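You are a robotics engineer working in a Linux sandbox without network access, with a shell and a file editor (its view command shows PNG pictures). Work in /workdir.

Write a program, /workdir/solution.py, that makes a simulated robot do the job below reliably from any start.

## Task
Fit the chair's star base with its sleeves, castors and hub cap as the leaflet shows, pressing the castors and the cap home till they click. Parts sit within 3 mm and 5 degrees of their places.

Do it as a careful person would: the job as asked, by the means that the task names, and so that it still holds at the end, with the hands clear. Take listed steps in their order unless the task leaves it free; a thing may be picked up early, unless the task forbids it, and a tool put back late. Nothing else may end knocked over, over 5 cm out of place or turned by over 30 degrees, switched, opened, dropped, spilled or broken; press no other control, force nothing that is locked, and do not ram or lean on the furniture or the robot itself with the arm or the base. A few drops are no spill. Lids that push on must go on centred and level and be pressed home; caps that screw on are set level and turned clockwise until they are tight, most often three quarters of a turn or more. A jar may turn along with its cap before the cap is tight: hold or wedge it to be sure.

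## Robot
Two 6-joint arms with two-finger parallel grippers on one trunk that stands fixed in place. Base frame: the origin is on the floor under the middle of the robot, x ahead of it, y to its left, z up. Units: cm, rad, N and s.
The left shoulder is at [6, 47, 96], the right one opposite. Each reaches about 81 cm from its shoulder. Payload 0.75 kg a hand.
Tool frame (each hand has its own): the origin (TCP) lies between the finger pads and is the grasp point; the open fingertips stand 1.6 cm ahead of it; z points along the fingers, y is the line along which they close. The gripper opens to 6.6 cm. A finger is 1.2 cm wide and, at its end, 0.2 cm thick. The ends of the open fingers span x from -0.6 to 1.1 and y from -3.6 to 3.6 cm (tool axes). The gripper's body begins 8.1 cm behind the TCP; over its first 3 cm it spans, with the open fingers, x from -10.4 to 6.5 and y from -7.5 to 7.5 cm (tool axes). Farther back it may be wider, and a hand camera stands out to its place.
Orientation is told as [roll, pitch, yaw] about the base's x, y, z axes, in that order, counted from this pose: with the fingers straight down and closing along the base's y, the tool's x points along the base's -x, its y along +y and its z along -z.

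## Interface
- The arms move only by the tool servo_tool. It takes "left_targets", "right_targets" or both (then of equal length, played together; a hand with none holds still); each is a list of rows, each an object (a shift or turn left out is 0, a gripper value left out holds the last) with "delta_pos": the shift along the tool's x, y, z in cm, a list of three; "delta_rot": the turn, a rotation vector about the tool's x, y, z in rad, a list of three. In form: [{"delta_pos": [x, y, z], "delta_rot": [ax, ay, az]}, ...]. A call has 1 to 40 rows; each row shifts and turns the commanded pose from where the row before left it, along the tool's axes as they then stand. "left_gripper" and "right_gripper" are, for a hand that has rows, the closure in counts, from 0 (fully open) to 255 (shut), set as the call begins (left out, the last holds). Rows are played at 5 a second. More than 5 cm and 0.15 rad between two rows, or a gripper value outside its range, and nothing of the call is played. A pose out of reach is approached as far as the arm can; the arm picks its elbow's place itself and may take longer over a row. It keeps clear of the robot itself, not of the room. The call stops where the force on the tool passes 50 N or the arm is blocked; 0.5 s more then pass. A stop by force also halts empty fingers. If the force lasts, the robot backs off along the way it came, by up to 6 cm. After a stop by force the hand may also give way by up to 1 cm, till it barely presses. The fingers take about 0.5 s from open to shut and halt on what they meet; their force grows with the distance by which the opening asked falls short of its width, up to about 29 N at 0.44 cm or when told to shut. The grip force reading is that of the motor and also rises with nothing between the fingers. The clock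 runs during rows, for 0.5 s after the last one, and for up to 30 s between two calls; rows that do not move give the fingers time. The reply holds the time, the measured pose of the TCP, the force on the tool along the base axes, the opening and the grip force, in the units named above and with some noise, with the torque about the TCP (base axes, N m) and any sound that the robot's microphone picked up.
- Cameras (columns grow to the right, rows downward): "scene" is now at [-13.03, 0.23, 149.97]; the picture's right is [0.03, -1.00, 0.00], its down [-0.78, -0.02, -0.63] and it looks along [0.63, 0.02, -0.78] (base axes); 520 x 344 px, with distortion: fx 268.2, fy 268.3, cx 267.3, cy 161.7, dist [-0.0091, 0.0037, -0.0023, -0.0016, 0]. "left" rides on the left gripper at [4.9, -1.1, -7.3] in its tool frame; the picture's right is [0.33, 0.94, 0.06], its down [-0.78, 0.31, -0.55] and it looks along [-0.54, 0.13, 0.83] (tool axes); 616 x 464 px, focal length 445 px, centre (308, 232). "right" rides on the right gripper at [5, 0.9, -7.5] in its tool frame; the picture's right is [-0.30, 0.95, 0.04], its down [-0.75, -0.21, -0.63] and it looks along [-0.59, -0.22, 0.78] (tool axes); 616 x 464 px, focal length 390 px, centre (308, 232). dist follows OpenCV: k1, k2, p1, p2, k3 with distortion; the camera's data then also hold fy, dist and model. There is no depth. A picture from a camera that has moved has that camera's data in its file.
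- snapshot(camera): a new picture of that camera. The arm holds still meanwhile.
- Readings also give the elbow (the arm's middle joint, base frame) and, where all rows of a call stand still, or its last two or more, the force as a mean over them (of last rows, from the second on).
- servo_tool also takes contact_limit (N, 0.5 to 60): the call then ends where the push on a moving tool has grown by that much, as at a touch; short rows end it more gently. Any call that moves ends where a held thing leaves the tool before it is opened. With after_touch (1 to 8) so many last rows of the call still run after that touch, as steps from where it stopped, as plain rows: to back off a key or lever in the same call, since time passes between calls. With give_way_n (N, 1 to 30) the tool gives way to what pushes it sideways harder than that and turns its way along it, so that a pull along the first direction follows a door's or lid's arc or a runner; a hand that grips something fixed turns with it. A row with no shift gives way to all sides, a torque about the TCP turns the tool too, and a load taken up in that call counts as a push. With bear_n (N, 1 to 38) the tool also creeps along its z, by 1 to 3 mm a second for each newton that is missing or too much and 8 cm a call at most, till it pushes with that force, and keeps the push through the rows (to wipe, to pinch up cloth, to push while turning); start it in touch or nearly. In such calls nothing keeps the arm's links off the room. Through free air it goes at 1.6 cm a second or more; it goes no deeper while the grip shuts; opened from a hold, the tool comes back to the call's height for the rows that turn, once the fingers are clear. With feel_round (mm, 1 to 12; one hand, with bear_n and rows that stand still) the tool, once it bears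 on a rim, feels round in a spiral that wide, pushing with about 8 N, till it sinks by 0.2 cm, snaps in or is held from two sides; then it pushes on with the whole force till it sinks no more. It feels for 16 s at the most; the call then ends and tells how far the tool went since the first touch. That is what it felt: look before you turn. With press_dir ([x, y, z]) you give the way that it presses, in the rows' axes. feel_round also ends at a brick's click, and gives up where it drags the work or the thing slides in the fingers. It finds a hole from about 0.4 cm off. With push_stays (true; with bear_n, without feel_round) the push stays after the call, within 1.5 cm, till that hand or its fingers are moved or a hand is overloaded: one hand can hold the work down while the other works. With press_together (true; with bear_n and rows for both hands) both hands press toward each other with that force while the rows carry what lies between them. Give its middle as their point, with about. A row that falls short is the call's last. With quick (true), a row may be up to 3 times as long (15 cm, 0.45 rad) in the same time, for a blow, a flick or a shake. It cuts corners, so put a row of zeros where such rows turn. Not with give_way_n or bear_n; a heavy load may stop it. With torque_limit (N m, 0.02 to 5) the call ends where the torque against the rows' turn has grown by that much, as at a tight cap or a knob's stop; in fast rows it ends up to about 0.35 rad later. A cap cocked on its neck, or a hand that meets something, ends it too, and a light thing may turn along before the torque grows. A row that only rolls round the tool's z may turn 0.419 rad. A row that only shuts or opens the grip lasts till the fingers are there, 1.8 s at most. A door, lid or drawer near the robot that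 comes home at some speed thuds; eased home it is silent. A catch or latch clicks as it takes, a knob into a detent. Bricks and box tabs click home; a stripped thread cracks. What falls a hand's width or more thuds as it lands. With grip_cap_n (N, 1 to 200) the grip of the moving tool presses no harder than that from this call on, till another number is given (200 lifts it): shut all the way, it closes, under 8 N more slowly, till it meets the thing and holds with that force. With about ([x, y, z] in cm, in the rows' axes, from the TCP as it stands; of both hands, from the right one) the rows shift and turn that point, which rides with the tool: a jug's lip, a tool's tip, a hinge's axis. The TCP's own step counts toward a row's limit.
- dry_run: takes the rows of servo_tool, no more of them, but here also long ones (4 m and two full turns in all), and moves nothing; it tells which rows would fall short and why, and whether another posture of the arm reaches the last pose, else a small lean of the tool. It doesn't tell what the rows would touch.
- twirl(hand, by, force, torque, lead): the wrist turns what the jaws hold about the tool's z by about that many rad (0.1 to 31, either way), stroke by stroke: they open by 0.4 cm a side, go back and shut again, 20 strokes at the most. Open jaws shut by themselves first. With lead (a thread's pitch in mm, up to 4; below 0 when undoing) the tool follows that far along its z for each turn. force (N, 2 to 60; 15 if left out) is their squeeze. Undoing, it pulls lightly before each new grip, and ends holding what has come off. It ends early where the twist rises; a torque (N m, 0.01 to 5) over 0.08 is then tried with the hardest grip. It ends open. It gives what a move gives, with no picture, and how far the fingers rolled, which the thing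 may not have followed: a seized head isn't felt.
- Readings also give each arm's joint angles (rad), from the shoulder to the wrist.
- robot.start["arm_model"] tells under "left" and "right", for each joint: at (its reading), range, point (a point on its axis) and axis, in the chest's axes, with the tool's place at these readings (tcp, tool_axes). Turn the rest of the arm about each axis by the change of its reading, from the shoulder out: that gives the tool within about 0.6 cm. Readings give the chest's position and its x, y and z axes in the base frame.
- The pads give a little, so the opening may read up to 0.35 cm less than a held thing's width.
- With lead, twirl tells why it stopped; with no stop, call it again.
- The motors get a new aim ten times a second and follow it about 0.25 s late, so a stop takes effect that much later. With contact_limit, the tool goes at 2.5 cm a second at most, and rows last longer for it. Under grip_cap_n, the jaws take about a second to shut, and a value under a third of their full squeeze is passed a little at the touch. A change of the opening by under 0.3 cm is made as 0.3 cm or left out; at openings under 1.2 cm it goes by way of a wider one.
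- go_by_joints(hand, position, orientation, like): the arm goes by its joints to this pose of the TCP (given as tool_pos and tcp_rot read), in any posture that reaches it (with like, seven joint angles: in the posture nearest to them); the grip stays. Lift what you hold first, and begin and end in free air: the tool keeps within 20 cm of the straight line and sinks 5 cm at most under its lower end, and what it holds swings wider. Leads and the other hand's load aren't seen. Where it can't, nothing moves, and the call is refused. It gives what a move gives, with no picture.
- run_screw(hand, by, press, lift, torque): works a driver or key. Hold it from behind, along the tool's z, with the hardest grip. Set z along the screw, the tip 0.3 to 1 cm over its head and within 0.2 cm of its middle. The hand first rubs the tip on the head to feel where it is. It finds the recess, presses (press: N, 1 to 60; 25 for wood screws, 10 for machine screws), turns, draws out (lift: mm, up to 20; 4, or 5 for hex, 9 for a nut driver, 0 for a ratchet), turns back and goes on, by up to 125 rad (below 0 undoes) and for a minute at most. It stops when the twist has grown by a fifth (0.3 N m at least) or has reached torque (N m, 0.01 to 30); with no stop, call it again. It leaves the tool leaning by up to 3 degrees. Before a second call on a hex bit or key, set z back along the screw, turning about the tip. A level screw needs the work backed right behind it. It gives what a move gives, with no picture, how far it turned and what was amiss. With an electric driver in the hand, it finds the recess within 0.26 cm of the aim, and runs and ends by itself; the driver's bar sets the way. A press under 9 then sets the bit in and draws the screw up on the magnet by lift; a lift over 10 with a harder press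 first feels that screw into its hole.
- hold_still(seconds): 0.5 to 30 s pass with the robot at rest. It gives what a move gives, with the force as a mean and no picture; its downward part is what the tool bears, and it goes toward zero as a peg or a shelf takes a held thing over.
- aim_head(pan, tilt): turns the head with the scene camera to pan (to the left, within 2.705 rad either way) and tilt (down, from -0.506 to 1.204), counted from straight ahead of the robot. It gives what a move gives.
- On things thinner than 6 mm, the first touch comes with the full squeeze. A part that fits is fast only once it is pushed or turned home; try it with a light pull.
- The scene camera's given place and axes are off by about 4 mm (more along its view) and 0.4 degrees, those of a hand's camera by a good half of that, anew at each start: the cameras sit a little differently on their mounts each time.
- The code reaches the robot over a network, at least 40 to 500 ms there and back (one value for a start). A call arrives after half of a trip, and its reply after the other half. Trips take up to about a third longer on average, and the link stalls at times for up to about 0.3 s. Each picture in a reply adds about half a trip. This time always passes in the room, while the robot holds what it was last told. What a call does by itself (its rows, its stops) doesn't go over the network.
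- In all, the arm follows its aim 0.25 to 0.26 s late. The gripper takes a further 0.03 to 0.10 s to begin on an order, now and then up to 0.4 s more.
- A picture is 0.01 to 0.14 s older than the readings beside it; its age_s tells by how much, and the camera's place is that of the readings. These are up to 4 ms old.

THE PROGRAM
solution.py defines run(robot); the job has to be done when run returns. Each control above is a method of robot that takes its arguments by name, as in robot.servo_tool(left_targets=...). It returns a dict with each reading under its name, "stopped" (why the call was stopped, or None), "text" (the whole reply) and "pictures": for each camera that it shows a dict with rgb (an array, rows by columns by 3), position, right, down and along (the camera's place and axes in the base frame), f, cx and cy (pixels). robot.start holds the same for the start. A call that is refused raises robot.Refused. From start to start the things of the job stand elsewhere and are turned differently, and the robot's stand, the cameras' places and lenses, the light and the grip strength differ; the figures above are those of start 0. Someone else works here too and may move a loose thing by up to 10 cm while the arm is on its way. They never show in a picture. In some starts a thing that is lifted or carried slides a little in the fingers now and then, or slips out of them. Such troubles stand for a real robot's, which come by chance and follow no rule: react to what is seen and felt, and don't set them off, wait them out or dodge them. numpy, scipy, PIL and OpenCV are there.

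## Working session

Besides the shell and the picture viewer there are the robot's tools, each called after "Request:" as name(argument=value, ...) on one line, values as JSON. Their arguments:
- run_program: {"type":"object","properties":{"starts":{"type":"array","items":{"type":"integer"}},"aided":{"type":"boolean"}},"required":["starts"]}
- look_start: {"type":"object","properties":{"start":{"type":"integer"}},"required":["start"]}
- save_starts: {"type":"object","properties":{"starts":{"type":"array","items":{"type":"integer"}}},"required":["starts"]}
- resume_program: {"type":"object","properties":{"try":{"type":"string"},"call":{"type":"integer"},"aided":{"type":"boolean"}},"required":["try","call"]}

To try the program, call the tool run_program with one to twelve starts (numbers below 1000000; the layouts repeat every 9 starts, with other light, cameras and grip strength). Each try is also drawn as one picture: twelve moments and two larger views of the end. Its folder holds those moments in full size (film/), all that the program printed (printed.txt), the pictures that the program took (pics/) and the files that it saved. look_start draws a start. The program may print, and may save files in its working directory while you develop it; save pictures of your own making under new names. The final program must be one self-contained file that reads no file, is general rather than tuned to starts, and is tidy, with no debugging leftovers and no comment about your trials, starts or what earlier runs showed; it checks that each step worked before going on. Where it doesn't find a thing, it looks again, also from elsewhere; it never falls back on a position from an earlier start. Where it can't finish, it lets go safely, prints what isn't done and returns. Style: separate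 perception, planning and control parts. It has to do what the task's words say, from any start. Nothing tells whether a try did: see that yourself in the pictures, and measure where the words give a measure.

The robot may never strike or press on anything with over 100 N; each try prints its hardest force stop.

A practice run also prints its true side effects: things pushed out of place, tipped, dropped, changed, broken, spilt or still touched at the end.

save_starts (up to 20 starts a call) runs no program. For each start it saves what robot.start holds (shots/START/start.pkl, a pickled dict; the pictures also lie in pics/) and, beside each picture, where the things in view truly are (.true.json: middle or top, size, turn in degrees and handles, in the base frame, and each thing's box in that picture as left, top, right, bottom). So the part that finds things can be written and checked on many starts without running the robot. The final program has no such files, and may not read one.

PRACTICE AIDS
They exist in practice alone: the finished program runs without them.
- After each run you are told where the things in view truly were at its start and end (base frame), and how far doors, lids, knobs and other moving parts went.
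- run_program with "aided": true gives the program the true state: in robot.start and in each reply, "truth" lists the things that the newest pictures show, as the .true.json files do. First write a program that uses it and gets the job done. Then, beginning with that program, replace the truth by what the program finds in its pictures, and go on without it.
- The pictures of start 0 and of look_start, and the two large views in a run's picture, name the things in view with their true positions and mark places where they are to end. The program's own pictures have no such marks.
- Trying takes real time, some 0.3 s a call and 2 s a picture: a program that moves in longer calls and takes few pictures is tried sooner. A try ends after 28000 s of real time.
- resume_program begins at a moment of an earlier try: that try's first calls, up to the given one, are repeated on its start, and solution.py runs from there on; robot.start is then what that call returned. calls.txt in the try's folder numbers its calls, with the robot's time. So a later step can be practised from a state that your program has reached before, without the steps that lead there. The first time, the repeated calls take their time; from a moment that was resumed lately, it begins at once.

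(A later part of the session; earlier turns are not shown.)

Request:
run_program(starts=[102,105,108,109,110,111,112,113,114,115,116,117], aided=true)

```text
start 102: the program ran to its end; ended at 804 s after 425 calls; force stops 0; side effects: none; picture: runs/018_start102/film.png
truly, at the start (base frame, cm): star base middle [53.2, 1.2, 76.0], turned -97.0 degrees; castor sleeve middle [42.4, 36.7, 76.1], turned -86.0 degrees; castor sleeve middle [47.1, 33.3, 76.1], turned -102.0 degrees; castor sleeve middle [51.2, 33.2, 76.1], turned -81.0 degrees; castor sleeve middle [57.8, 32.9, 76.1], turned -92.0 degrees; castor sleeve middle [62.2, 35.3, 76.1], turned -102.0 degrees; twin castor middle [37.0, -38.5, 77.9], turned -5.0 degrees; twin castor middle [36.1, -47.5, 77.9], turned -5.0 degrees; twin castor middle [46.3, -39.4, 77.9], turned -5.0 degrees; twin castor middle [45.5, -48.4, 77.9], turned -5.0 degrees; twin castor middle [55.7, -40.3, 77.9], turned -5.0 degrees; hub cap middle [51.6, 40.7, 74.6], turned 96.0 degrees
truly, at the end (base frame, cm): star base middle [49.3, 0.6, 76.0], turned -92.0 degrees; castor sleeve middle [43.6, -21.1, 76.9], turned 30.0 degrees; castor sleeve middle [69.6, -13.7, 76.9], turned 105.0 degrees; twin castor middle [69.1, 13.4, 80.2], turned 178.0 degrees; twin castor middle [44.6, 21.3, 80.2], turned -115.0 degrees; twin castor middle [44.8, -20.3, 80.2], turned 34.0 degrees; twin castor middle [69.2, -12.3, 80.2], turned 107.0 degrees; twin castor middle [29.1, 2.6, 80.2], turned 64.0 degrees; hub cap middle [51.5, 0.5, 78.7], turned 141.0 degrees
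[425] All parts are fitted.

start 105: the program ran to its end; ended at 567 s after 239 calls; force stops 0; side effects: none; picture: runs/018_start105/film.png
truly, at the start (base frame, cm): star base middle [53.4, -1.7, 76.2], turned -89.0 degrees; castor sleeve middle [35.0, 32.2, 76.4], turned -104.0 degrees; castor sleeve middle [41.5, 34.2, 76.4], turned -83.0 degrees; castor sleeve middle [45.7, 36.5, 76.4], turned -70.0 degrees; castor sleeve middle [51.9, 36.3, 76.4], turned -82.0 degrees; castor sleeve middle [57.0, 37.1, 76.4], turned -75.0 degrees; twin castor middle [43.7, -39.7, 78.4], turned 5.0 degrees; twin castor middle [44.6, -49.4, 78.4], turned 5.0 degrees; twin castor middle [53.8, -38.9, 78.4], turned 5.0 degrees; twin castor middle [54.6, -48.5, 78.4], turned 5.0 degrees; twin castor middle [63.8, -38.0, 78.4], turned 5.0 degrees; hub cap middle [53.5, 45.3, 74.7], turned 55.0 degrees
truly, at the end (base frame, cm): star base middle [54.1, 0.3, 76.2], turned 56.0 degrees; castor sleeve middle [45.4, -22.2, 77.2], turned 38.0 degrees; castor sleeve middle [72.7, -12.1, 77.2], turned 109.0 degrees; castor sleeve middle [71.6, 16.9, 77.2], turned -161.0 degrees; castor sleeve middle [54.7, 34.1, 75.8], turned -113.0 degrees; castor sleeve middle [43.5, 24.9, 77.2], turned -92.0 degrees; twin castor middle [43.7, -39.7, 78.4], turned 5.0 degrees; twin castor middle [44.6, -49.4, 78.4], turned 5.0 degrees; twin castor middle [53.8, -38.9, 78.4], turned 5.0 degrees; twin castor middle [54.6, -48.5, 78.4], turned 5.0 degrees; twin castor middle [63.8, -38.0, 78.4], turned 5.0 degrees; hub cap middle [53.5, 45.3, 74.7], turned 55.0 degrees
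[156] sleeve of leg 3: the part is not where it was; trying again
[187] sleeve of leg 4: the part is not where it was; trying again
[235] Stopped: no loose sleeve can be found.
[239] Not done: sleeve of leg 4, castor of leg 1, castor of leg 2, castor of leg 3, castor of leg 4, castor of leg 5, hub cap

start 108: the program ran to its end; ended at 751 s after 416 calls; force stops 0; side effects: none; picture: runs/018_start108/film.png
truly, at the start (base frame, cm): star base middle [61.0, 17.1, 76.5], turned -92.0 degrees; castor sleeve middle [42.6, 50.1, 76.6], turned -95.0 degrees; castor sleeve middle [47.9, 50.7, 76.6], turned -87.0 degrees; castor sleeve middle [52.4, 50.6, 76.6], turned -90.0 degrees; castor sleeve middle [56.4, 49.7, 76.6], turned -101.0 degrees; castor sleeve middle [64.5, 50.3, 76.6], turned -84.0 degrees; twin castor middle [47.6, -25.4, 78.5], turned 2.0 degrees; twin castor middle [48.0, -34.8, 78.5], turned 2.0 degrees; twin castor middle [57.3, -25.0, 78.5], turned 2.0 degrees; twin castor middle [57.7, -34.4, 78.5], turned 2.0 degrees; twin castor middle [67.1, -24.7, 78.5], turned 2.0 degrees; hub cap middle [40.2, 62.0, 75.1], turned 100.0 degrees
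truly, at the end (base frame, cm): star base middle [57.2, 8.6, 76.5], turned -79.0 degrees; castor sleeve middle [81.1, -1.2, 77.4], turned 90.0 degrees; twin castor middle [74.3, 26.4, 80.9], turned 178.0 degrees; twin castor middle [48.5, 31.3, 80.9], turned 67.0 degrees; twin castor middle [57.7, -13.9, 80.9], turned 34.0 degrees; twin castor middle [80.7, 0.2, 80.9], turned 106.0 degrees; twin castor middle [36.7, 5.8, 80.9], turned 60.0 degrees; hub cap middle [59.5, 9.0, 79.4], turned 125.0 degrees
[416] All parts are fitted.

start 109: the program ran to its end; ended at 818 s after 426 calls; force stops 0; side effects: none; picture: runs/018_start109/film.png
truly, at the start (base frame, cm): star base middle [53.3, 0.7, 76.1], turned -89.0 degrees; castor sleeve middle [30.2, 37.1, 76.3], turned -73.0 degrees; castor sleeve middle [38.7, 36.6, 76.3], turned -106.0 degrees; castor sleeve middle [42.5, 36.0, 76.3], turned -102.0 degrees; castor sleeve middle [46.5, 36.5, 76.3], turned -82.0 degrees; castor sleeve middle [53.0, 35.9, 76.3], turned -72.0 degrees; twin castor middle [35.0, -36.2, 78.2], turned 0.0 degrees; twin castor middle [35.1, -45.9, 78.2], turned 0.0 degrees; twin castor middle [45.0, -36.2, 78.2], turned 0.0 degrees; twin castor middle [45.1, -45.8, 78.2], turned 0.0 degrees; twin castor middle [55.1, -36.1, 78.2], turned 0.0 degrees; hub cap middle [38.4, 51.4, 74.6], turned 106.0 degrees
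truly, at the end (base frame, cm): star base middle [48.8, 1.6, 76.1], turned -90.0 degrees; castor sleeve middle [43.5, -21.8, 77.1], turned 36.0 degrees; castor sleeve middle [71.0, -12.9, 77.1], turned 108.0 degrees; twin castor middle [69.5, 16.1, 80.6], turned 179.0 degrees; twin castor middle [42.9, 23.6, 80.6], turned -114.0 degrees; twin castor middle [44.8, -21.0, 80.6], turned 34.0 degrees; twin castor middle [70.6, -11.4, 80.6], turned 107.0 degrees; twin castor middle [27.1, 3.0, 80.6], turned 67.0 degrees; hub cap middle [51.1, 1.6, 79.1], turned -45.0 degrees
[426] All parts are fitted.

start 110: the program ran to its end; ended at 805 s after 446 calls; force stops 0; side effects: none; picture: runs/018_start110/film.png
truly, at the start (base frame, cm): star base middle [52.1, 8.3, 77.4], turned -86.0 degrees; castor sleeve middle [29.1, 41.6, 77.5], turned -74.0 degrees; castor sleeve middle [36.2, 39.6, 77.5], turned -81.0 degrees; castor sleeve middle [42.3, 40.0, 77.5], turned -69.0 degrees; castor sleeve middle [45.7, 41.9, 77.5], turned -94.0 degrees; castor sleeve middle [52.8, 45.0, 77.5], turned -78.0 degrees; twin castor middle [41.6, -32.7, 79.4], turned 6.0 degrees; twin castor middle [42.5, -41.9, 79.4], turned 6.0 degrees; twin castor middle [51.2, -31.7, 79.4], turned 6.0 degrees; twin castor middle [52.2, -40.9, 79.4], turned 6.0 degrees; twin castor middle [60.8, -30.7, 79.4], turned 6.0 degrees; hub cap middle [29.8, 49.5, 75.9], turned 99.0 degrees
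truly, at the end (base frame, cm): star base middle [49.0, 6.7, 77.4], turned -76.0 degrees; castor sleeve middle [73.2, -1.7, 78.3], turned 108.0 degrees; twin castor middle [65.0, 25.4, 81.7], turned 180.0 degrees; twin castor middle [38.2, 26.1, 81.7], turned -111.0 degrees; twin castor middle [50.7, -15.5, 81.7], turned 36.0 degrees; twin castor middle [72.7, -0.3, 81.7], turned 108.0 degrees; twin castor middle [28.8, 3.0, 81.7], turned 65.0 degrees; hub cap middle [51.2, 7.3, 80.2], turned 58.0 degrees
[191] sleeve of leg 4: the part is not where it was; trying again
[446] All parts are fitted.

start 111: the program ran to its end; ended at 864 s after 433 calls; force stops 0; side effects: none; picture: runs/018_start111/film.png
truly, at the start (base frame, cm): star base middle [53.2, 1.2, 76.0], turned -97.0 degrees; castor sleeve middle [42.4, 36.7, 76.1], turned -86.0 degrees; castor sleeve middle [47.1, 33.3, 76.1], turned -102.0 degrees; castor sleeve middle [51.2, 33.2, 76.1], turned -81.0 degrees; castor sleeve middle [57.8, 32.9, 76.1], turned -92.0 degrees; castor sleeve middle [62.2, 35.3, 76.1], turned -102.0 degrees; twin castor middle [37.0, -38.5, 77.9], turned -5.0 degrees; twin castor middle [36.1, -47.5, 77.9], turned -5.0 degrees; twin castor middle [46.3, -39.4, 77.9], turned -5.0 degrees; twin castor middle [45.5, -48.4, 77.9], turned -5.0 degrees; twin castor middle [55.7, -40.3, 77.9], turned -5.0 degrees; hub cap middle [51.6, 40.7, 74.6], turned 96.0 degrees
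truly, at the end (base frame, cm): star base middle [48.8, 0.9, 76.0], turned -91.0 degrees; castor sleeve middle [69.5, -12.9, 76.9], turned 106.0 degrees; twin castor middle [68.3, 14.2, 80.2], turned 177.0 degrees; twin castor middle [43.6, 21.5, 80.2], turned -114.0 degrees; twin castor middle [44.9, -20.1, 80.2], turned 33.0 degrees; twin castor middle [69.1, -11.5, 80.2], turned 105.0 degrees; twin castor middle [28.7, 2.4, 80.2], turned 64.0 degrees; hub cap middle [51.0, 0.9, 78.7], turned 142.0 degrees
[307] castor of leg 3: the fingers missed the part; trying again
[433] All parts are fitted.

start 112: the program ran to its end; ended at 848 s after 409 calls; force stops 0; side effects: none; picture: runs/018_start112/film.png
truly, at the start (base frame, cm): star base middle [51.3, -3.2, 76.1], turned -85.0 degrees; castor sleeve middle [34.8, 35.9, 76.3], turned -103.0 degrees; castor sleeve middle [39.6, 35.8, 76.3], turned -104.0 degrees; castor sleeve middle [45.1, 35.3, 76.3], turned -106.0 degrees; castor sleeve middle [52.9, 33.7, 76.3], turned -89.0 degrees; castor sleeve middle [58.5, 32.6, 76.3], turned -92.0 degrees; twin castor middle [32.3, -39.9, 78.1], turned -5.0 degrees; twin castor middle [31.6, -49.1, 78.1], turned -5.0 degrees; twin castor middle [41.9, -40.7, 78.1], turned -5.0 degrees; twin castor middle [41.1, -49.9, 78.1], turned -5.0 degrees; twin castor middle [51.4, -41.5, 78.1], turned -5.0 degrees; hub cap middle [52.5, 39.3, 74.7], turned 68.0 degrees
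truly, at the end (base frame, cm): star base middle [46.8, 1.1, 76.1], turned -90.0 degrees; castor sleeve middle [68.0, -12.6, 77.0], turned 107.0 degrees; twin castor middle [66.4, 15.0, 80.4], turned 179.0 degrees; twin castor middle [41.1, 21.9, 80.4], turned -112.0 degrees; twin castor middle [43.1, -20.4, 80.4], turned 35.0 degrees; twin castor middle [67.6, -11.2, 80.4], turned 107.0 degrees; twin castor middle [26.2, 2.3, 80.4], turned 66.0 degrees; hub cap middle [49.0, 1.1, 78.9], turned 127.0 degrees
[409] All parts are fitted.

start 113: the program ran to its end; ended at 794 s after 425 calls; force stops 0; side effects: none; picture: runs/018_start113/film.png
truly, at the start (base frame, cm): star base middle [49.3, -4.1, 76.2], turned -96.0 degrees; castor sleeve middle [33.0, 33.6, 76.4], turned -101.0 degrees; castor sleeve middle [40.2, 33.1, 76.4], turned -85.0 degrees; castor sleeve middle [45.8, 37.0, 76.4], turned -86.0 degrees; castor sleeve middle [52.8, 34.6, 76.4], turned -74.0 degrees; castor sleeve middle [58.1, 33.3, 76.4], turned -81.0 degrees; twin castor middle [34.4, -38.9, 78.3], turned -2.0 degrees; twin castor middle [34.0, -48.4, 78.3], turned -2.0 degrees; twin castor middle [44.3, -39.3, 78.3], turned -2.0 degrees; twin castor middle [43.9, -48.9, 78.3], turned -2.0 degrees; twin castor middle [54.2, -39.7, 78.3], turned -2.0 degrees; hub cap middle [58.1, 47.2, 74.8], turned 110.0 degrees
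truly, at the end (base frame, cm): star base middle [45.8, -0.9, 76.2], turned -93.0 degrees; castor sleeve middle [67.1, -16.4, 77.2], turned 111.0 degrees; twin castor middle [67.0, 12.3, 80.7], turned 178.0 degrees; twin castor middle [41.1, 21.1, 80.7], turned -116.0 degrees; twin castor middle [40.7, -22.9, 80.7], turned 33.0 degrees; twin castor middle [66.6, -14.9, 80.7], turned 105.0 degrees; twin castor middle [25.3, 0.4, 80.7], turned 6.0 degrees; hub cap middle [48.1, -1.1, 79.2], turned 65.0 degrees
[425] All parts are fitted.

start 114: the program ran to its end; ended at 773 s after 427 calls; force stops 0; side effects: none; picture: runs/018_start114/film.png
truly, at the start (base frame, cm): star base middle [53.4, -1.7, 76.2], turned -89.0 degrees; castor sleeve middle [35.0, 32.2, 76.4], turned -104.0 degrees; castor sleeve middle [41.5, 34.2, 76.4], turned -83.0 degrees; castor sleeve middle [45.7, 36.5, 76.4], turned -70.0 degrees; castor sleeve middle [51.9, 36.3, 76.4], turned -82.0 degrees; castor sleeve middle [57.0, 37.1, 76.4], turned -75.0 degrees; twin castor middle [43.7, -39.7, 78.4], turned 5.0 degrees; twin castor middle [44.6, -49.4, 78.4], turned 5.0 degrees; twin castor middle [53.8, -38.9, 78.4], turned 5.0 degrees; twin castor middle [54.6, -48.5, 78.4], turned 5.0 degrees; twin castor middle [63.8, -38.0, 78.4], turned 5.0 degrees; hub cap middle [53.5, 45.3, 74.7], turned 55.0 degrees
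truly, at the end (base frame, cm): star base middle [48.4, 1.2, 76.2], turned -90.0 degrees; castor sleeve middle [43.3, -22.4, 77.2], turned 59.0 degrees; castor sleeve middle [71.0, -13.2, 77.2], turned 106.0 degrees; twin castor middle [42.4, 23.3, 80.8], turned -113.0 degrees; twin castor middle [69.2, 16.0, 80.8], turned 178.0 degrees; twin castor middle [70.5, -11.7, 80.8], turned 107.0 degrees; twin castor middle [44.6, -21.5, 80.8], turned 35.0 degrees; twin castor middle [26.6, 2.5, 80.8], turned 68.0 degrees; hub cap middle [50.8, 1.2, 79.2], turned 23.0 degrees
[427] All parts are fitted.

start 115: the program ran to its end; ended at 826 s after 437 calls; force stops 0; side effects: none; picture: runs/018_start115/film.png
truly, at the start (base frame, cm): star base middle [59.3, 11.0, 76.1], turned -91.0 degrees; castor sleeve middle [44.6, 43.8, 76.3], turned -110.0 degrees; castor sleeve middle [49.7, 44.3, 76.3], turned -89.0 degrees; castor sleeve middle [56.0, 44.0, 76.3], turned -88.0 degrees; castor sleeve middle [64.2, 44.7, 76.3], turned -91.0 degrees; castor sleeve middle [69.0, 45.0, 76.3], turned -113.0 degrees; twin castor middle [45.1, -29.0, 78.2], turned -3.0 degrees; twin castor middle [44.6, -38.4, 78.2], turned -3.0 degrees; twin castor middle [54.8, -29.6, 78.2], turned -3.0 degrees; twin castor middle [54.3, -38.9, 78.2], turned -3.0 degrees; twin castor middle [64.6, -30.1, 78.2], turned -3.0 degrees; hub cap middle [68.3, 52.0, 74.7], turned 136.0 degrees
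truly, at the end (base frame, cm): star base middle [54.8, 7.5, 76.1], turned -79.0 degrees; castor sleeve middle [78.6, -2.4, 77.1], turned 96.0 degrees; twin castor middle [72.0, 25.4, 80.5], turned 176.0 degrees; twin castor middle [45.0, 27.6, 80.5], turned -114.0 degrees; twin castor middle [55.2, -15.0, 80.5], turned 32.0 degrees; twin castor middle [78.3, -0.9, 80.5], turned 104.0 degrees; twin castor middle [34.2, 4.9, 80.5], turned 60.0 degrees; hub cap middle [57.0, 7.9, 79.0], turned 69.0 degrees
[85] sleeve of leg 1: the part is not where it was; trying again
[131] sleeve of leg 2: the part is not where it was; trying again
[377] castor of leg 1: the part is not where it was; trying again
[437] All parts are fitted.

start 116: the program ran to its end; ended at 833 s after 426 calls; force stops 0; side effects: none; picture: runs/018_start116/film.png
truly, at the start (base frame, cm): star base middle [53.4, 12.5, 75.9], turned -92.0 degrees; castor sleeve middle [33.6, 47.1, 76.0], turned -84.0 degrees; castor sleeve middle [40.4, 46.5, 76.0], turned -87.0 degrees; castor sleeve middle [45.5, 46.6, 76.0], turned -100.0 degrees; castor sleeve middle [49.5, 46.4, 76.0], turned -91.0 degrees; castor sleeve middle [55.9, 46.8, 76.0], turned -82.0 degrees; twin castor middle [35.7, -29.0, 77.9], turned -1.0 degrees; twin castor middle [35.5, -38.5, 77.9], turned -1.0 degrees; twin castor middle [45.5, -29.2, 77.9], turned -1.0 degrees; twin castor middle [45.4, -38.7, 77.9], turned -1.0 degrees; twin castor middle [55.4, -29.4, 77.9], turned -1.0 degrees; hub cap middle [47.1, 58.3, 74.4], turned 100.0 degrees
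truly, at the end (base frame, cm): star base middle [49.4, 7.6, 75.9], turned -76.0 degrees; castor sleeve middle [74.1, -0.9, 76.8], turned 86.0 degrees; twin castor middle [65.7, 26.8, 80.3], turned 179.0 degrees; twin castor middle [38.2, 27.3, 80.3], turned -111.0 degrees; twin castor middle [51.2, -15.1, 80.3], turned 34.0 degrees; twin castor middle [73.6, 0.6, 80.3], turned 108.0 degrees; twin castor middle [28.7, 3.7, 80.3], turned 65.0 degrees; hub cap middle [51.6, 8.2, 78.8], turned 148.0 degrees
[393] hub cap: the part is not where it was; trying again
[426] All parts are fitted.

start 117: the program ran to its end; ended at 1045 s after 454 calls; force stops 0; side effects: none; picture: runs/018_start117/film.png
truly, at the start (base frame, cm): star base middle [61.0, 17.1, 76.5], turned -92.0 degrees; castor sleeve middle [42.5, 50.1, 76.6], turned -95.0 degrees; castor sleeve middle [47.9, 50.7, 76.6], turned -87.0 degrees; castor sleeve middle [52.4, 50.6, 76.6], turned -90.0 degrees; castor sleeve middle [56.3, 49.7, 76.6], turned -101.0 degrees; castor sleeve middle [64.5, 50.3, 76.6], turned -84.0 degrees; twin castor middle [47.6, -25.4, 78.5], turned 2.0 degrees; twin castor middle [48.0, -34.8, 78.5], turned 2.0 degrees; twin castor middle [57.4, -25.0, 78.5], turned 2.0 degrees; twin castor middle [57.7, -34.4, 78.5], turned 2.0 degrees; twin castor middle [67.1, -24.6, 78.5], turned 2.0 degrees; hub cap middle [40.2, 62.0, 75.1], turned 100.0 degrees
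truly, at the end (base frame, cm): star base middle [57.0, 8.6, 76.5], turned -80.0 degrees; castor sleeve middle [35.8, 4.8, 77.4], turned -28.0 degrees; twin castor middle [74.4, 26.3, 80.9], turned 177.0 degrees; twin castor middle [47.5, 28.7, 80.9], turned -114.0 degrees; twin castor middle [57.2, -13.8, 80.9], turned 33.0 degrees; twin castor middle [80.4, 0.0, 80.9], turned 105.0 degrees; twin castor middle [88.0, -21.3, 76.4], turned -174.0 degrees; hub cap middle [40.2, 62.0, 75.1], turned 100.0 degrees
[223] castor of leg 5: the fingers missed the part; trying again
[401] castor of leg 1: the part slipped out of the fingers; trying again
[450] Stopped: no loose castor can be found.
[454] Not done: castor of leg 1, hub cap
```

```bash
cd /workdir && t() { awk -v a=$2 -v b=$3 '{n=substr($1,2)+0} n>=a&&n<=b' runs/$1/trace.txt | cut -c1-210; }; t 018_start117 212 224 | grep -v " NO "; t 018_start117 385 397 | grep -v " NO "; echo; t 018_start111 296 307| grep -v " NO "
```

```text
[213 460s]   !! servo_tool  right hand out of reach, approached as far as the arm can: row 1 (row 1: joint 6 at its end (1 is at the shoulder); short by 0.9 cm and 0.017 rad)
[213 460s]    right 12 to [ 47.4 -34.5  81.4] err [-0.27 -0.17  7.99] rot 17.1  F [-2.  0.  1.] gap 6.59
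[214 460s]    see castor table right ok 0.88 68 step [ 0.01 -0.01  0.03] [-0.1 -0.   0.1] at [ 46.33 -34.52  77.06] yaw 2.3 
[215 463s]    right 3 to [ 47.1 -34.7  91.3] err [-0.02  0.07  0.42] rot 0.6  F [-1.  0. -3.] gap 6.59
[217 465s]   !! servo_tool  right hand out of reach, approached as far as the arm can: row 2 (row 2: joint 6 at its end (1 is at the shoulder); short by 0.7 cm and 0.035 rad)
[217 465s]    right 15 to [ 47.4 -34.5  81.4] err [-0.16 -0.18  9.91] rot 16.7  F [1. 1. 2.] gap 6.59
[220 471s]    right 5 to [ 47.1 -34.7  94. ] err [-0.08  0.01 -0.18] rot 0.6  F [-1.  0. -3.] gap 6.47
[222 479s]    right 28 to [ 32.5 -34.5  95.3] err [ 0.12 -0.05  0.09] rot 0.2  F [5. 2. 1.] gap 6.47
[223 479s]    see castor table right ok 0.92 168 step [ 0.26 -0.1  -0.32] [-0.4  0.3  2.5] at [ 46.61 -34.49  76.82] yaw 2.5 
[223 479s] PRINT castor of leg 5: the fingers missed the part; trying again
[223 479s] GRASP castor of leg 5 [ 48.35 -34.41  80.11] tilt 17 yaw 3 seat yaw 33
[224 486s]    right 8 to [ 41.1 -32.8  85.2] err [0.09 0.   0.22] rot 0.4  F [1. 1. 3.] gap 6.47
[385 814s]    see base table right ok 0.93 310 step [ 0.13  0.03 -0.  ] [-0.1 -0.  -0.4] at [59.17  9.31 74.12] yaw -169.5 
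[385 814s]    see castor base right ok 0.94 276 step [-0.02  0.    0.04] [-0.4  0.2  0. ] at [ 56.05 -14.33  79.27] yaw 32.3 local [ 7.38 22.68  5.15] up [-0.01 -0.46]
[385 814s] HOME castor of leg 2 [0.02 0.01 0.04] lean 0.5
[385 814s] GRASP castor of leg 1 [ 67.53 -24.18  80.19] tilt 32 yaw 5 seat yaw 60
[386 819s]    right 10 to [ 59.2 -22.9  84.3] err [ 0.22 -0.01  0.36] rot 0.3  F [2. 1. 2.] gap 6.47
[387 819s]    see castor table right ok 0.93 246 step [-0.25 -0.1   0.17] [-0.3 -0.1 -2.7] at [ 65.57 -24.38  77.05] yaw 2.4 
[388 822s]    right 10 to [ 66.2 -24.3  84.7] err [0.07 0.11 0.2 ] rot 0.4  F [-9. -4.  0.] gap 6.47
[389 822s]    see castor table right ok 0.89 299 step [-0.11 -0.02  0.07] [0.2 0.6 0.2] at [ 65.46 -24.41  77.1 ] yaw 2.6 
[390 826s]    right 5 to [ 66.1 -24.4  81.4] err [0.07 0.12 0.19] rot 0.2  F [2. 1. 2.] gap 6.47
[391 826s]    see castor table right ok 0.9 302 step [ 0.07  0.   -0.02] [-0.1  0.  -0.2] at [ 65.53 -24.4   77.08] yaw 2.3 
[393 831s]   !! servo_tool stopped in row 8 (right hand): the held thing left the tool; the commanded pose is now the measured one stopped in row 8 (right hand): the held thing left the tool; the commanded pose
[393 831s]    right 6 to [ 66.2 -24.3  85.6] err [ 0.02  0.12 -0.01] rot 0.6  F [-1. -0. -4.] gap 0.0
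[395 834s]    right 5 to [ 66.2 -24.2  88.6] err [-0.04  0.03  0.06] rot 0.1  F [ 1.  0. -3.] gap 6.59
[396 837s]    right 8 to [ 50.6 -25.3  95.3] err [-0.05 -0.01 -0.2 ] rot 0.1  F [8. 4. 0.] gap 6.59

[297 598s]   !! servo_tool  right hand out of reach, approached as far as the arm can: row 3 (row 3: joint 6 at its end (1 is at the shoulder); short by 0.7 cm and 0.017 rad)
[297 598s]    right 9 to [ 46.  -48.   80.3] err [-0.05  0.23  4.83] rot 3.4  F [ 0. -1.  1.] gap 6.29
[298 598s]    see castor table right ok 0.74 211 step [-0.06 -0.02 -0.07] [-0.2  0.2  0. ] at [ 44.94 -47.95  76.02] yaw -4.0 
[299 601s]    right 3 to [ 46.  -47.7  87.1] err [-0.06  0.17 -0.03] rot 0.9  F [-0.  0. -3.] gap 6.29
[301 603s]   !! servo_tool  right hand out of reach, approached as far as the arm can: row 4 (row 4: joint 6 at its end (1 is at the shoulder); short by 0.7 cm and 0.017 rad)
[301 603s]    right 10 to [ 46.  -48.   80.3] err [0.19 0.48 4.85] rot 3.0  F [2. 1. 2.] gap 6.29
[304 609s]    right 5 to [ 46.1 -47.6  87.9] err [-0.11 -0.05  0.04] rot 0.5  F [-0. -0. -4.] gap 6.6
[306 616s]    right 28 to [ 31.3 -43.5  95. ] err [0.1  0.04 0.18] rot 0.4  F [5. 0. 1.] gap 6.6
[307 616s]    see castor table right ok 0.97 137 step [ 0.15  0.2  -0.11] [ 0.5  0.2 -4.2] at [ 45.05 -48.1   76.15] yaw -4.2 
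[307 616s] PRINT castor of leg 3: the fingers missed the part; trying again
[307 616s] GRASP castor of leg 3 [ 46.72 -48.24  79.33] tilt 17 yaw -4 seat yaw 34
```

```bash
cd /workdir && cat > dev/t.sh <<'EOF'
awk -v a=$2 -v b=$3 '{n=substr($1,2)+0} n>=a&&n<=b' /workdir/runs/$1/trace.txt | cut -c1-${W:-200}
EOF
for s in 105 110 115 116; do echo == $s; bash dev/t.sh 018_start$s 20 34 | grep -E "see (sleeve|cap)"; grep -B4 -E "PRINT.*not where" runs/018_start$s/trace.txt | grep -E "see|PRINT" | cut -c1-170; done
```

```text
== 105
[25 57s]    see sleeve table left ok 0.98 89 step [-0.16  0.12  0.54] [-0.1 -0.2 -0. ] at [34.75 32.06 76.4 ] yaw 0.0 
[25 57s]    see sleeve table left ok 1.0 77 step [-0.36  0.02  0.45] [-0.  -0.1  0. ] at [45.73 36.29 76.31] yaw 0.0 
[25 57s]    see sleeve table left ok 0.94 81 step [-0.28  0.1   0.47] [ 0.1 -0.2  0. ] at [41.45 33.98 76.33] yaw -0.0 
[25 57s]    see sleeve table left ok 0.91 67 step [-0.36 -0.12  0.21] [ 0.2 -0.1 -0. ] at [57.51 36.76 76.07] yaw -0.0 
[25 57s]    see sleeve table left ok 0.94 71 step [-0.38 -0.    0.35] [0.1 0.  0. ] at [52.15 36.06 76.21] yaw 0.0 
[25 57s]    see cap table left ok 0.98 164 step [ 0.27 -0.03 -0.12] [ 0.1 -0.1 -0. ] at [53.19 45.02 74.3 ] yaw -0.0 
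[33 88s]    see sleeve table left ok 1.0 148 step [-0.12 -0.08  0.54] [-0.2 -0.4 -0. ] at [34.6  31.99 76.9 ] yaw 0.0 
[156 375s]    see sleeve table left NO 0.55 77 step [ 0.3  -0.05 -0.15] [0.1 0.  0. ] at [53.25 34.19 75.85] yaw 0.0 
[156 375s]    see sleeve table left NO 0.41 63 step [-0.02 -0.09 -0.03] [-0. -0. -0.] at [75.51 26.95 77.07] yaw 0.0 
[156 375s]    see sleeve table left NO 0.58 74 step [-1.68  0.26 -1.02] [0.2 0.2 0. ] at [55.89 33.78 75.85] yaw 0.0 
[156 375s]    see sleeve table left ok 0.91 77 step [ 1.03 -0.79  0.43] [-0.1 -0.3 -0.1] at [56.28 36.79 77.45] yaw 0.0 
[156 375s] PRINT sleeve of leg 3: the part is not where it was; trying again
[187 442s]    see sleeve table left NO 0.36 61 step [ 0.07 -0.   -0.06] [ 0. -0.  0.] at [77.96 26.99 75.87] yaw 0.0 
[187 442s]    see sleeve table left NO 0.36 64 step [ 0.32  0.11 -0.02] [ 0.1 -0.   0. ] at [67.33 15.81 77.09] yaw 0.0 
[187 442s]    see sleeve table left NO 0.27 83 step [-0.16 -0.04  0.07] [-0.  0. -0.] at [56.67 38.32 77.09] yaw 0.0 
[187 442s]    see sleeve table left NO 0.51 59 step [-0.03  0.07  0.09] [-0.1  0.   0. ] at [80.58 22.88 75.87] yaw 0.0 
[187 442s] PRINT sleeve of leg 4: the part is not where it was; trying again
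== 110
[25 45s]    see sleeve table left ok 0.92 79 step [-0.18  0.06  0.45] [ 0.  -0.2  0. ] at [36.52 39.71 77.42] yaw -0.0 
[25 45s]    see sleeve table left ok 0.99 77 step [ 0.09 -0.07 -0.23] [-0.1 -0.4 -0. ] at [42.44 40.07 77.92] yaw 0.0 
[25 45s]    see sleeve table left ok 0.97 69 step [-0.22 -0.11  0.16] [-0.1 -0.3  0. ] at [46.37 42.   77.13] yaw 0.0 
[25 45s]    see sleeve table left ok 0.94 65 step [-0.28 -0.09  0.18] [-0.1 -0.2  0. ] at [53.71 45.24 77.15] yaw 0.0 
[25 45s]    see sleeve table left NO 1.0 34 step [-1.19 -0.97  0.02] [0. 0. 0.] at [30.46 42.8  76.98] yaw 0.0 
[25 45s]    see sleeve table left NO 0.4 91 step [-0.02  0.09  0.08] [-0.   0.1 -0. ] at [28.83 48.34 78.15] yaw 0.0 
[25 45s]    see sleeve table left NO 0.24 67 step [1.24 0.22 0.22] [-0.  0. -0.] at [33.44 39.66 76.98] yaw 0.0 
[25 45s]    see cap table left ok 0.9 232 step [0.02 0.08 0.01] [-0.2 -0.1  0. ] at [29.94 49.67 75.62] yaw 0.0 
[27 52s]    see sleeve table left NO 0.35 80 step [0.01 0.09 0.11] [-0.  0.  0.] at [53.17 41.57 78.14] yaw 0.0 
[27 52s]    see sleeve table left NO 0.31 74 step [-0.16  0.12 -0.2 ] [0. 0. 0.] at [47.81 44.32 76.97] yaw 0.0 
[29 58s]    see sleeve table right NO 0.5 62 step [-0.17 -0.2  -0.2 ] [ 0.3  0.1 -0. ] at [ 57.21 -28.8   78.14] yaw 0.0 
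[29 58s]    see sleeve table right NO 0.42 64 step [ 0.06  0.1  -0.12] [-0.2 -0.1  0. ] at [ 54.18 -29.14  78.14] yaw 0.0 
[29 58s]    see sleeve table right NO 0.6 63 step [ 0.03  0.14 -0.05] [-0.  0.  0.] at [ 57.34 -32.9   78.14] yaw 0.0 
[29 58s]    see sleeve table right NO 0.36 76 step [0.05 0.01 0.11] [ 0. -0.  0.] at [ 44.18 -29.95  78.14] yaw 0.0 
[29 58s]    see sleeve table right NO 0.34 74 step [-0.17 -0.02 -0.16] [-0.1  0.  -0. ] at [ 46.79 -33.86  78.14] yaw 0.0 
[29 58s]    see sleeve table right NO 0.0 0 step [0. 0. 0.] [0. 0. 0.] at [ 52.05 -12.83  76.97] yaw 0.0 
[29 58s]    see sleeve table right NO 0.52 56 step [ 0.01 -0.09 -0.1 ] [-0.  0. -0.] at [ 65.8  -28.09  78.14] yaw 0.0 
[31 65s]    see sleeve table right NO 0.26 91 step [ 0.   -0.25 -0.  ] [-0.1 -0.1 -0. ] at [ 52.52 -41.1   76.99] yaw 0.0 
[31 65s]    see sleeve table right NO 0.0 0 step [0. 0. 0.] [0. 0. 0.] at [ 66.81 -28.28  76.99] yaw 0.0 
[31 65s]    see sleeve table right NO 0.0 0 step [0. 0. 0.] [0. 0. 0.] at [ 65.97 -32.33  78.16] yaw 0.0 
[31 65s]    see sleeve table right NO 0.0 0 step [0. 0. 0.] [0. 0. 0.] at [ 64.09 -28.65  78.16] yaw 0.0 
[31 65s]    see sleeve table right NO 0.0 0 step [0. 0. 0.] [0. 0. 0.] at [ 53.88 -33.49  76.99] yaw 0.0 
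[31 65s]    see sleeve table right NO 0.0 0 step [0. 0. 0.] [0. 0. 0.] at [ 54.72 -29.53  78.16] yaw 0.0 
[31 65s]    see sleeve table right NO 0.25 88 step [-1.82 -0.18 -0.81] [-0.1  0.1 -0.1] at [ 54.75 -41.46  76.99] yaw 0.0 
[31 65s]    see sleeve table right NO 0.0 0 step [0. 0. 0.] [0. 0. 0.] at [ 51.59 -29.65  76.99] yaw 0.0 
[33 72s]    see sleeve table left NO 0.28 89 step [ 0.04 -0.1   0.02] [ 0.  -0.1 -0. ] at [47.48 44.97 78.16] yaw 0.0 
[191 362s]    see sleeve table left NO 0.27 75 step [-0.03 -0.14 -0.02] [-0.1  0.  -0. ] at [47.41 44.86 77.03] yaw 0.0 
[191 362s]    see sleeve table left NO 0.32 59 step [ 0.1   0.1  -0.02] [0.1 0.1 0. ] at [61.58 23.97 78.2 ] yaw 0.0 
[191 362s]    see sleeve table left NO 0.32 91 step [-0.14 -0.07  0.08] [-0.1  0.   0. ] at [38.65 44.22 78.2 ] yaw 0.0 
[191 362s]    see sleeve table left NO 0.27 75 step [ 0.06  0.08 -0.01] [0.1 0.  0. ] at [47.67 41.67 77.03] yaw 0.0 
[191 362s] PRINT sleeve of leg 4: the part is not where it was; trying again
== 115
[25 48s]    see sleeve table left ok 0.97 70 step [-0.43 -0.02  0.52] [-0.1 -0.   0. ] at [45.76 43.83 76.05] yaw -0.0 
[25 48s]    see sleeve table left ok 0.93 59 step [-0.2  -0.13  0.14] [-0.  -0.2 -0. ] at [58.14 44.25 75.67] yaw 0.0 
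[25 48s]    see sleeve table left ok 0.95 65 step [-0.41 -0.07  0.33] [-0.1  0.   0. ] at [51.24 44.44 75.86] yaw -0.0 
[25 48s]    see sleeve table left ok 0.82 55 step [-0.03 -0.07 -0.01] [-0.  -0.2 -0. ] at [65.25 45.05 76.7 ] yaw 0.0 
[25 48s]    see sleeve table left ok 0.92 73 step [ 1.26 -1.14  0.62] [-0.2 -0.2 -0.1] at [44.64 43.91 77.27] yaw 0.0 
[25 48s]    see cap table left NO 0.57 122 step [-0.3   0.31 -0.18] [ 0.1 -0.1  0. ] at [46.39 45.44 74.14] yaw 0.0 
[25 48s]    see cap table left ok 0.9 91 step [1.09 0.02 0.8 ] [-0.   0.1 -0. ] at [67.45 52.2  74.88] yaw -0.0 
[85 180s]    see sleeve table left NO 0.0 0 step [0. 0. 0.] [0. 0. 0.] at [66.65 45.31 75.6 ] yaw 0.0 
[85 180s]    see sleeve table left ok 0.91 69 step [ 1.22 -1.18  0.67] [-0.1 -0.2 -0.1] at [49.38 44.47 77.34] yaw 0.0 
[85 180s] PRINT sleeve of leg 1: the part is not where it was; trying again
[128 261s]    see sleeve table left NO 0.19 129 step [0.08 0.18 0.1 ] [-0.1 -0.   0. ] at [50.95 44.48 75.78] yaw -0.0 
[131 266s]    see sleeve table left ok 0.88 49 step [-0.08 -0.06  0.05] [ 0.1 -0.1 -0. ] at [69.48 45.43 76.89] yaw -0.0 
[131 266s] PRINT sleeve of leg 2: the part is not where it was; trying again
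[374 710s]    see castor table right NO 0.56 306 step [ 0.06 -0.13  0.13] [-0.5  0.1  0.9] at [ 67.38 -30.14  76.3 ] yaw 178.4 
[377 715s]    see castor table right ok 0.9 171 step [0.13 0.1  0.02] [ 0.5  0.1 -1. ] at [ 63.68 -29.98  76.58] yaw -1.0 
[377 715s] PRINT castor of leg 1: the part is not where it was; trying again
== 116
[25 48s]    see sleeve table left ok 0.82 94 step [-0.38 -0.27  0.72] [-0.  -0.2  0. ] at [33.62 47.31 76.08] yaw 0.0 
[25 48s]    see sleeve table left ok 0.88 82 step [-0.53 -0.26  0.57] [-0.  -0.1  0. ] at [40.7  46.73 75.94] yaw -0.0 
[25 48s]    see sleeve table left ok 0.89 76 step [-0.42 -0.16  0.46] [ 0.1 -0.1 -0. ] at [46.04 46.82 75.82] yaw -0.0 
[25 48s]    see sleeve table left ok 0.88 65 step [-0.34 -0.15  0.19] [ 0.2 -0.1 -0. ] at [57.06 47.15 75.55] yaw -0.0 
[25 48s]    see sleeve table left ok 0.88 67 step [ 0.02 -0.16  0.12] [-0.1  0.  -0. ] at [49.24 46.46 76.68] yaw -0.0 
[25 48s]    see cap table left ok 0.95 143 step [ 0.08 -0.09 -0.05] [ 0.1 -0.1 -0. ] at [46.95 58.34 73.9 ] yaw -0.0 
[390 763s]    see cap table left NO 0.37 274 step [-0.27 -0.19 -0.09] [-0.   0.2 -0. ] at [47.12 58.3  74.19] yaw -0.0 
[393 768s]    see cap table left ok 0.98 168 step [0.16 0.08 0.03] [-0.1 -0.2  0. ] at [53.26 51.99 74.15] yaw 0.0 
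[393 768s] PRINT hub cap: the part is not where it was; trying again
```

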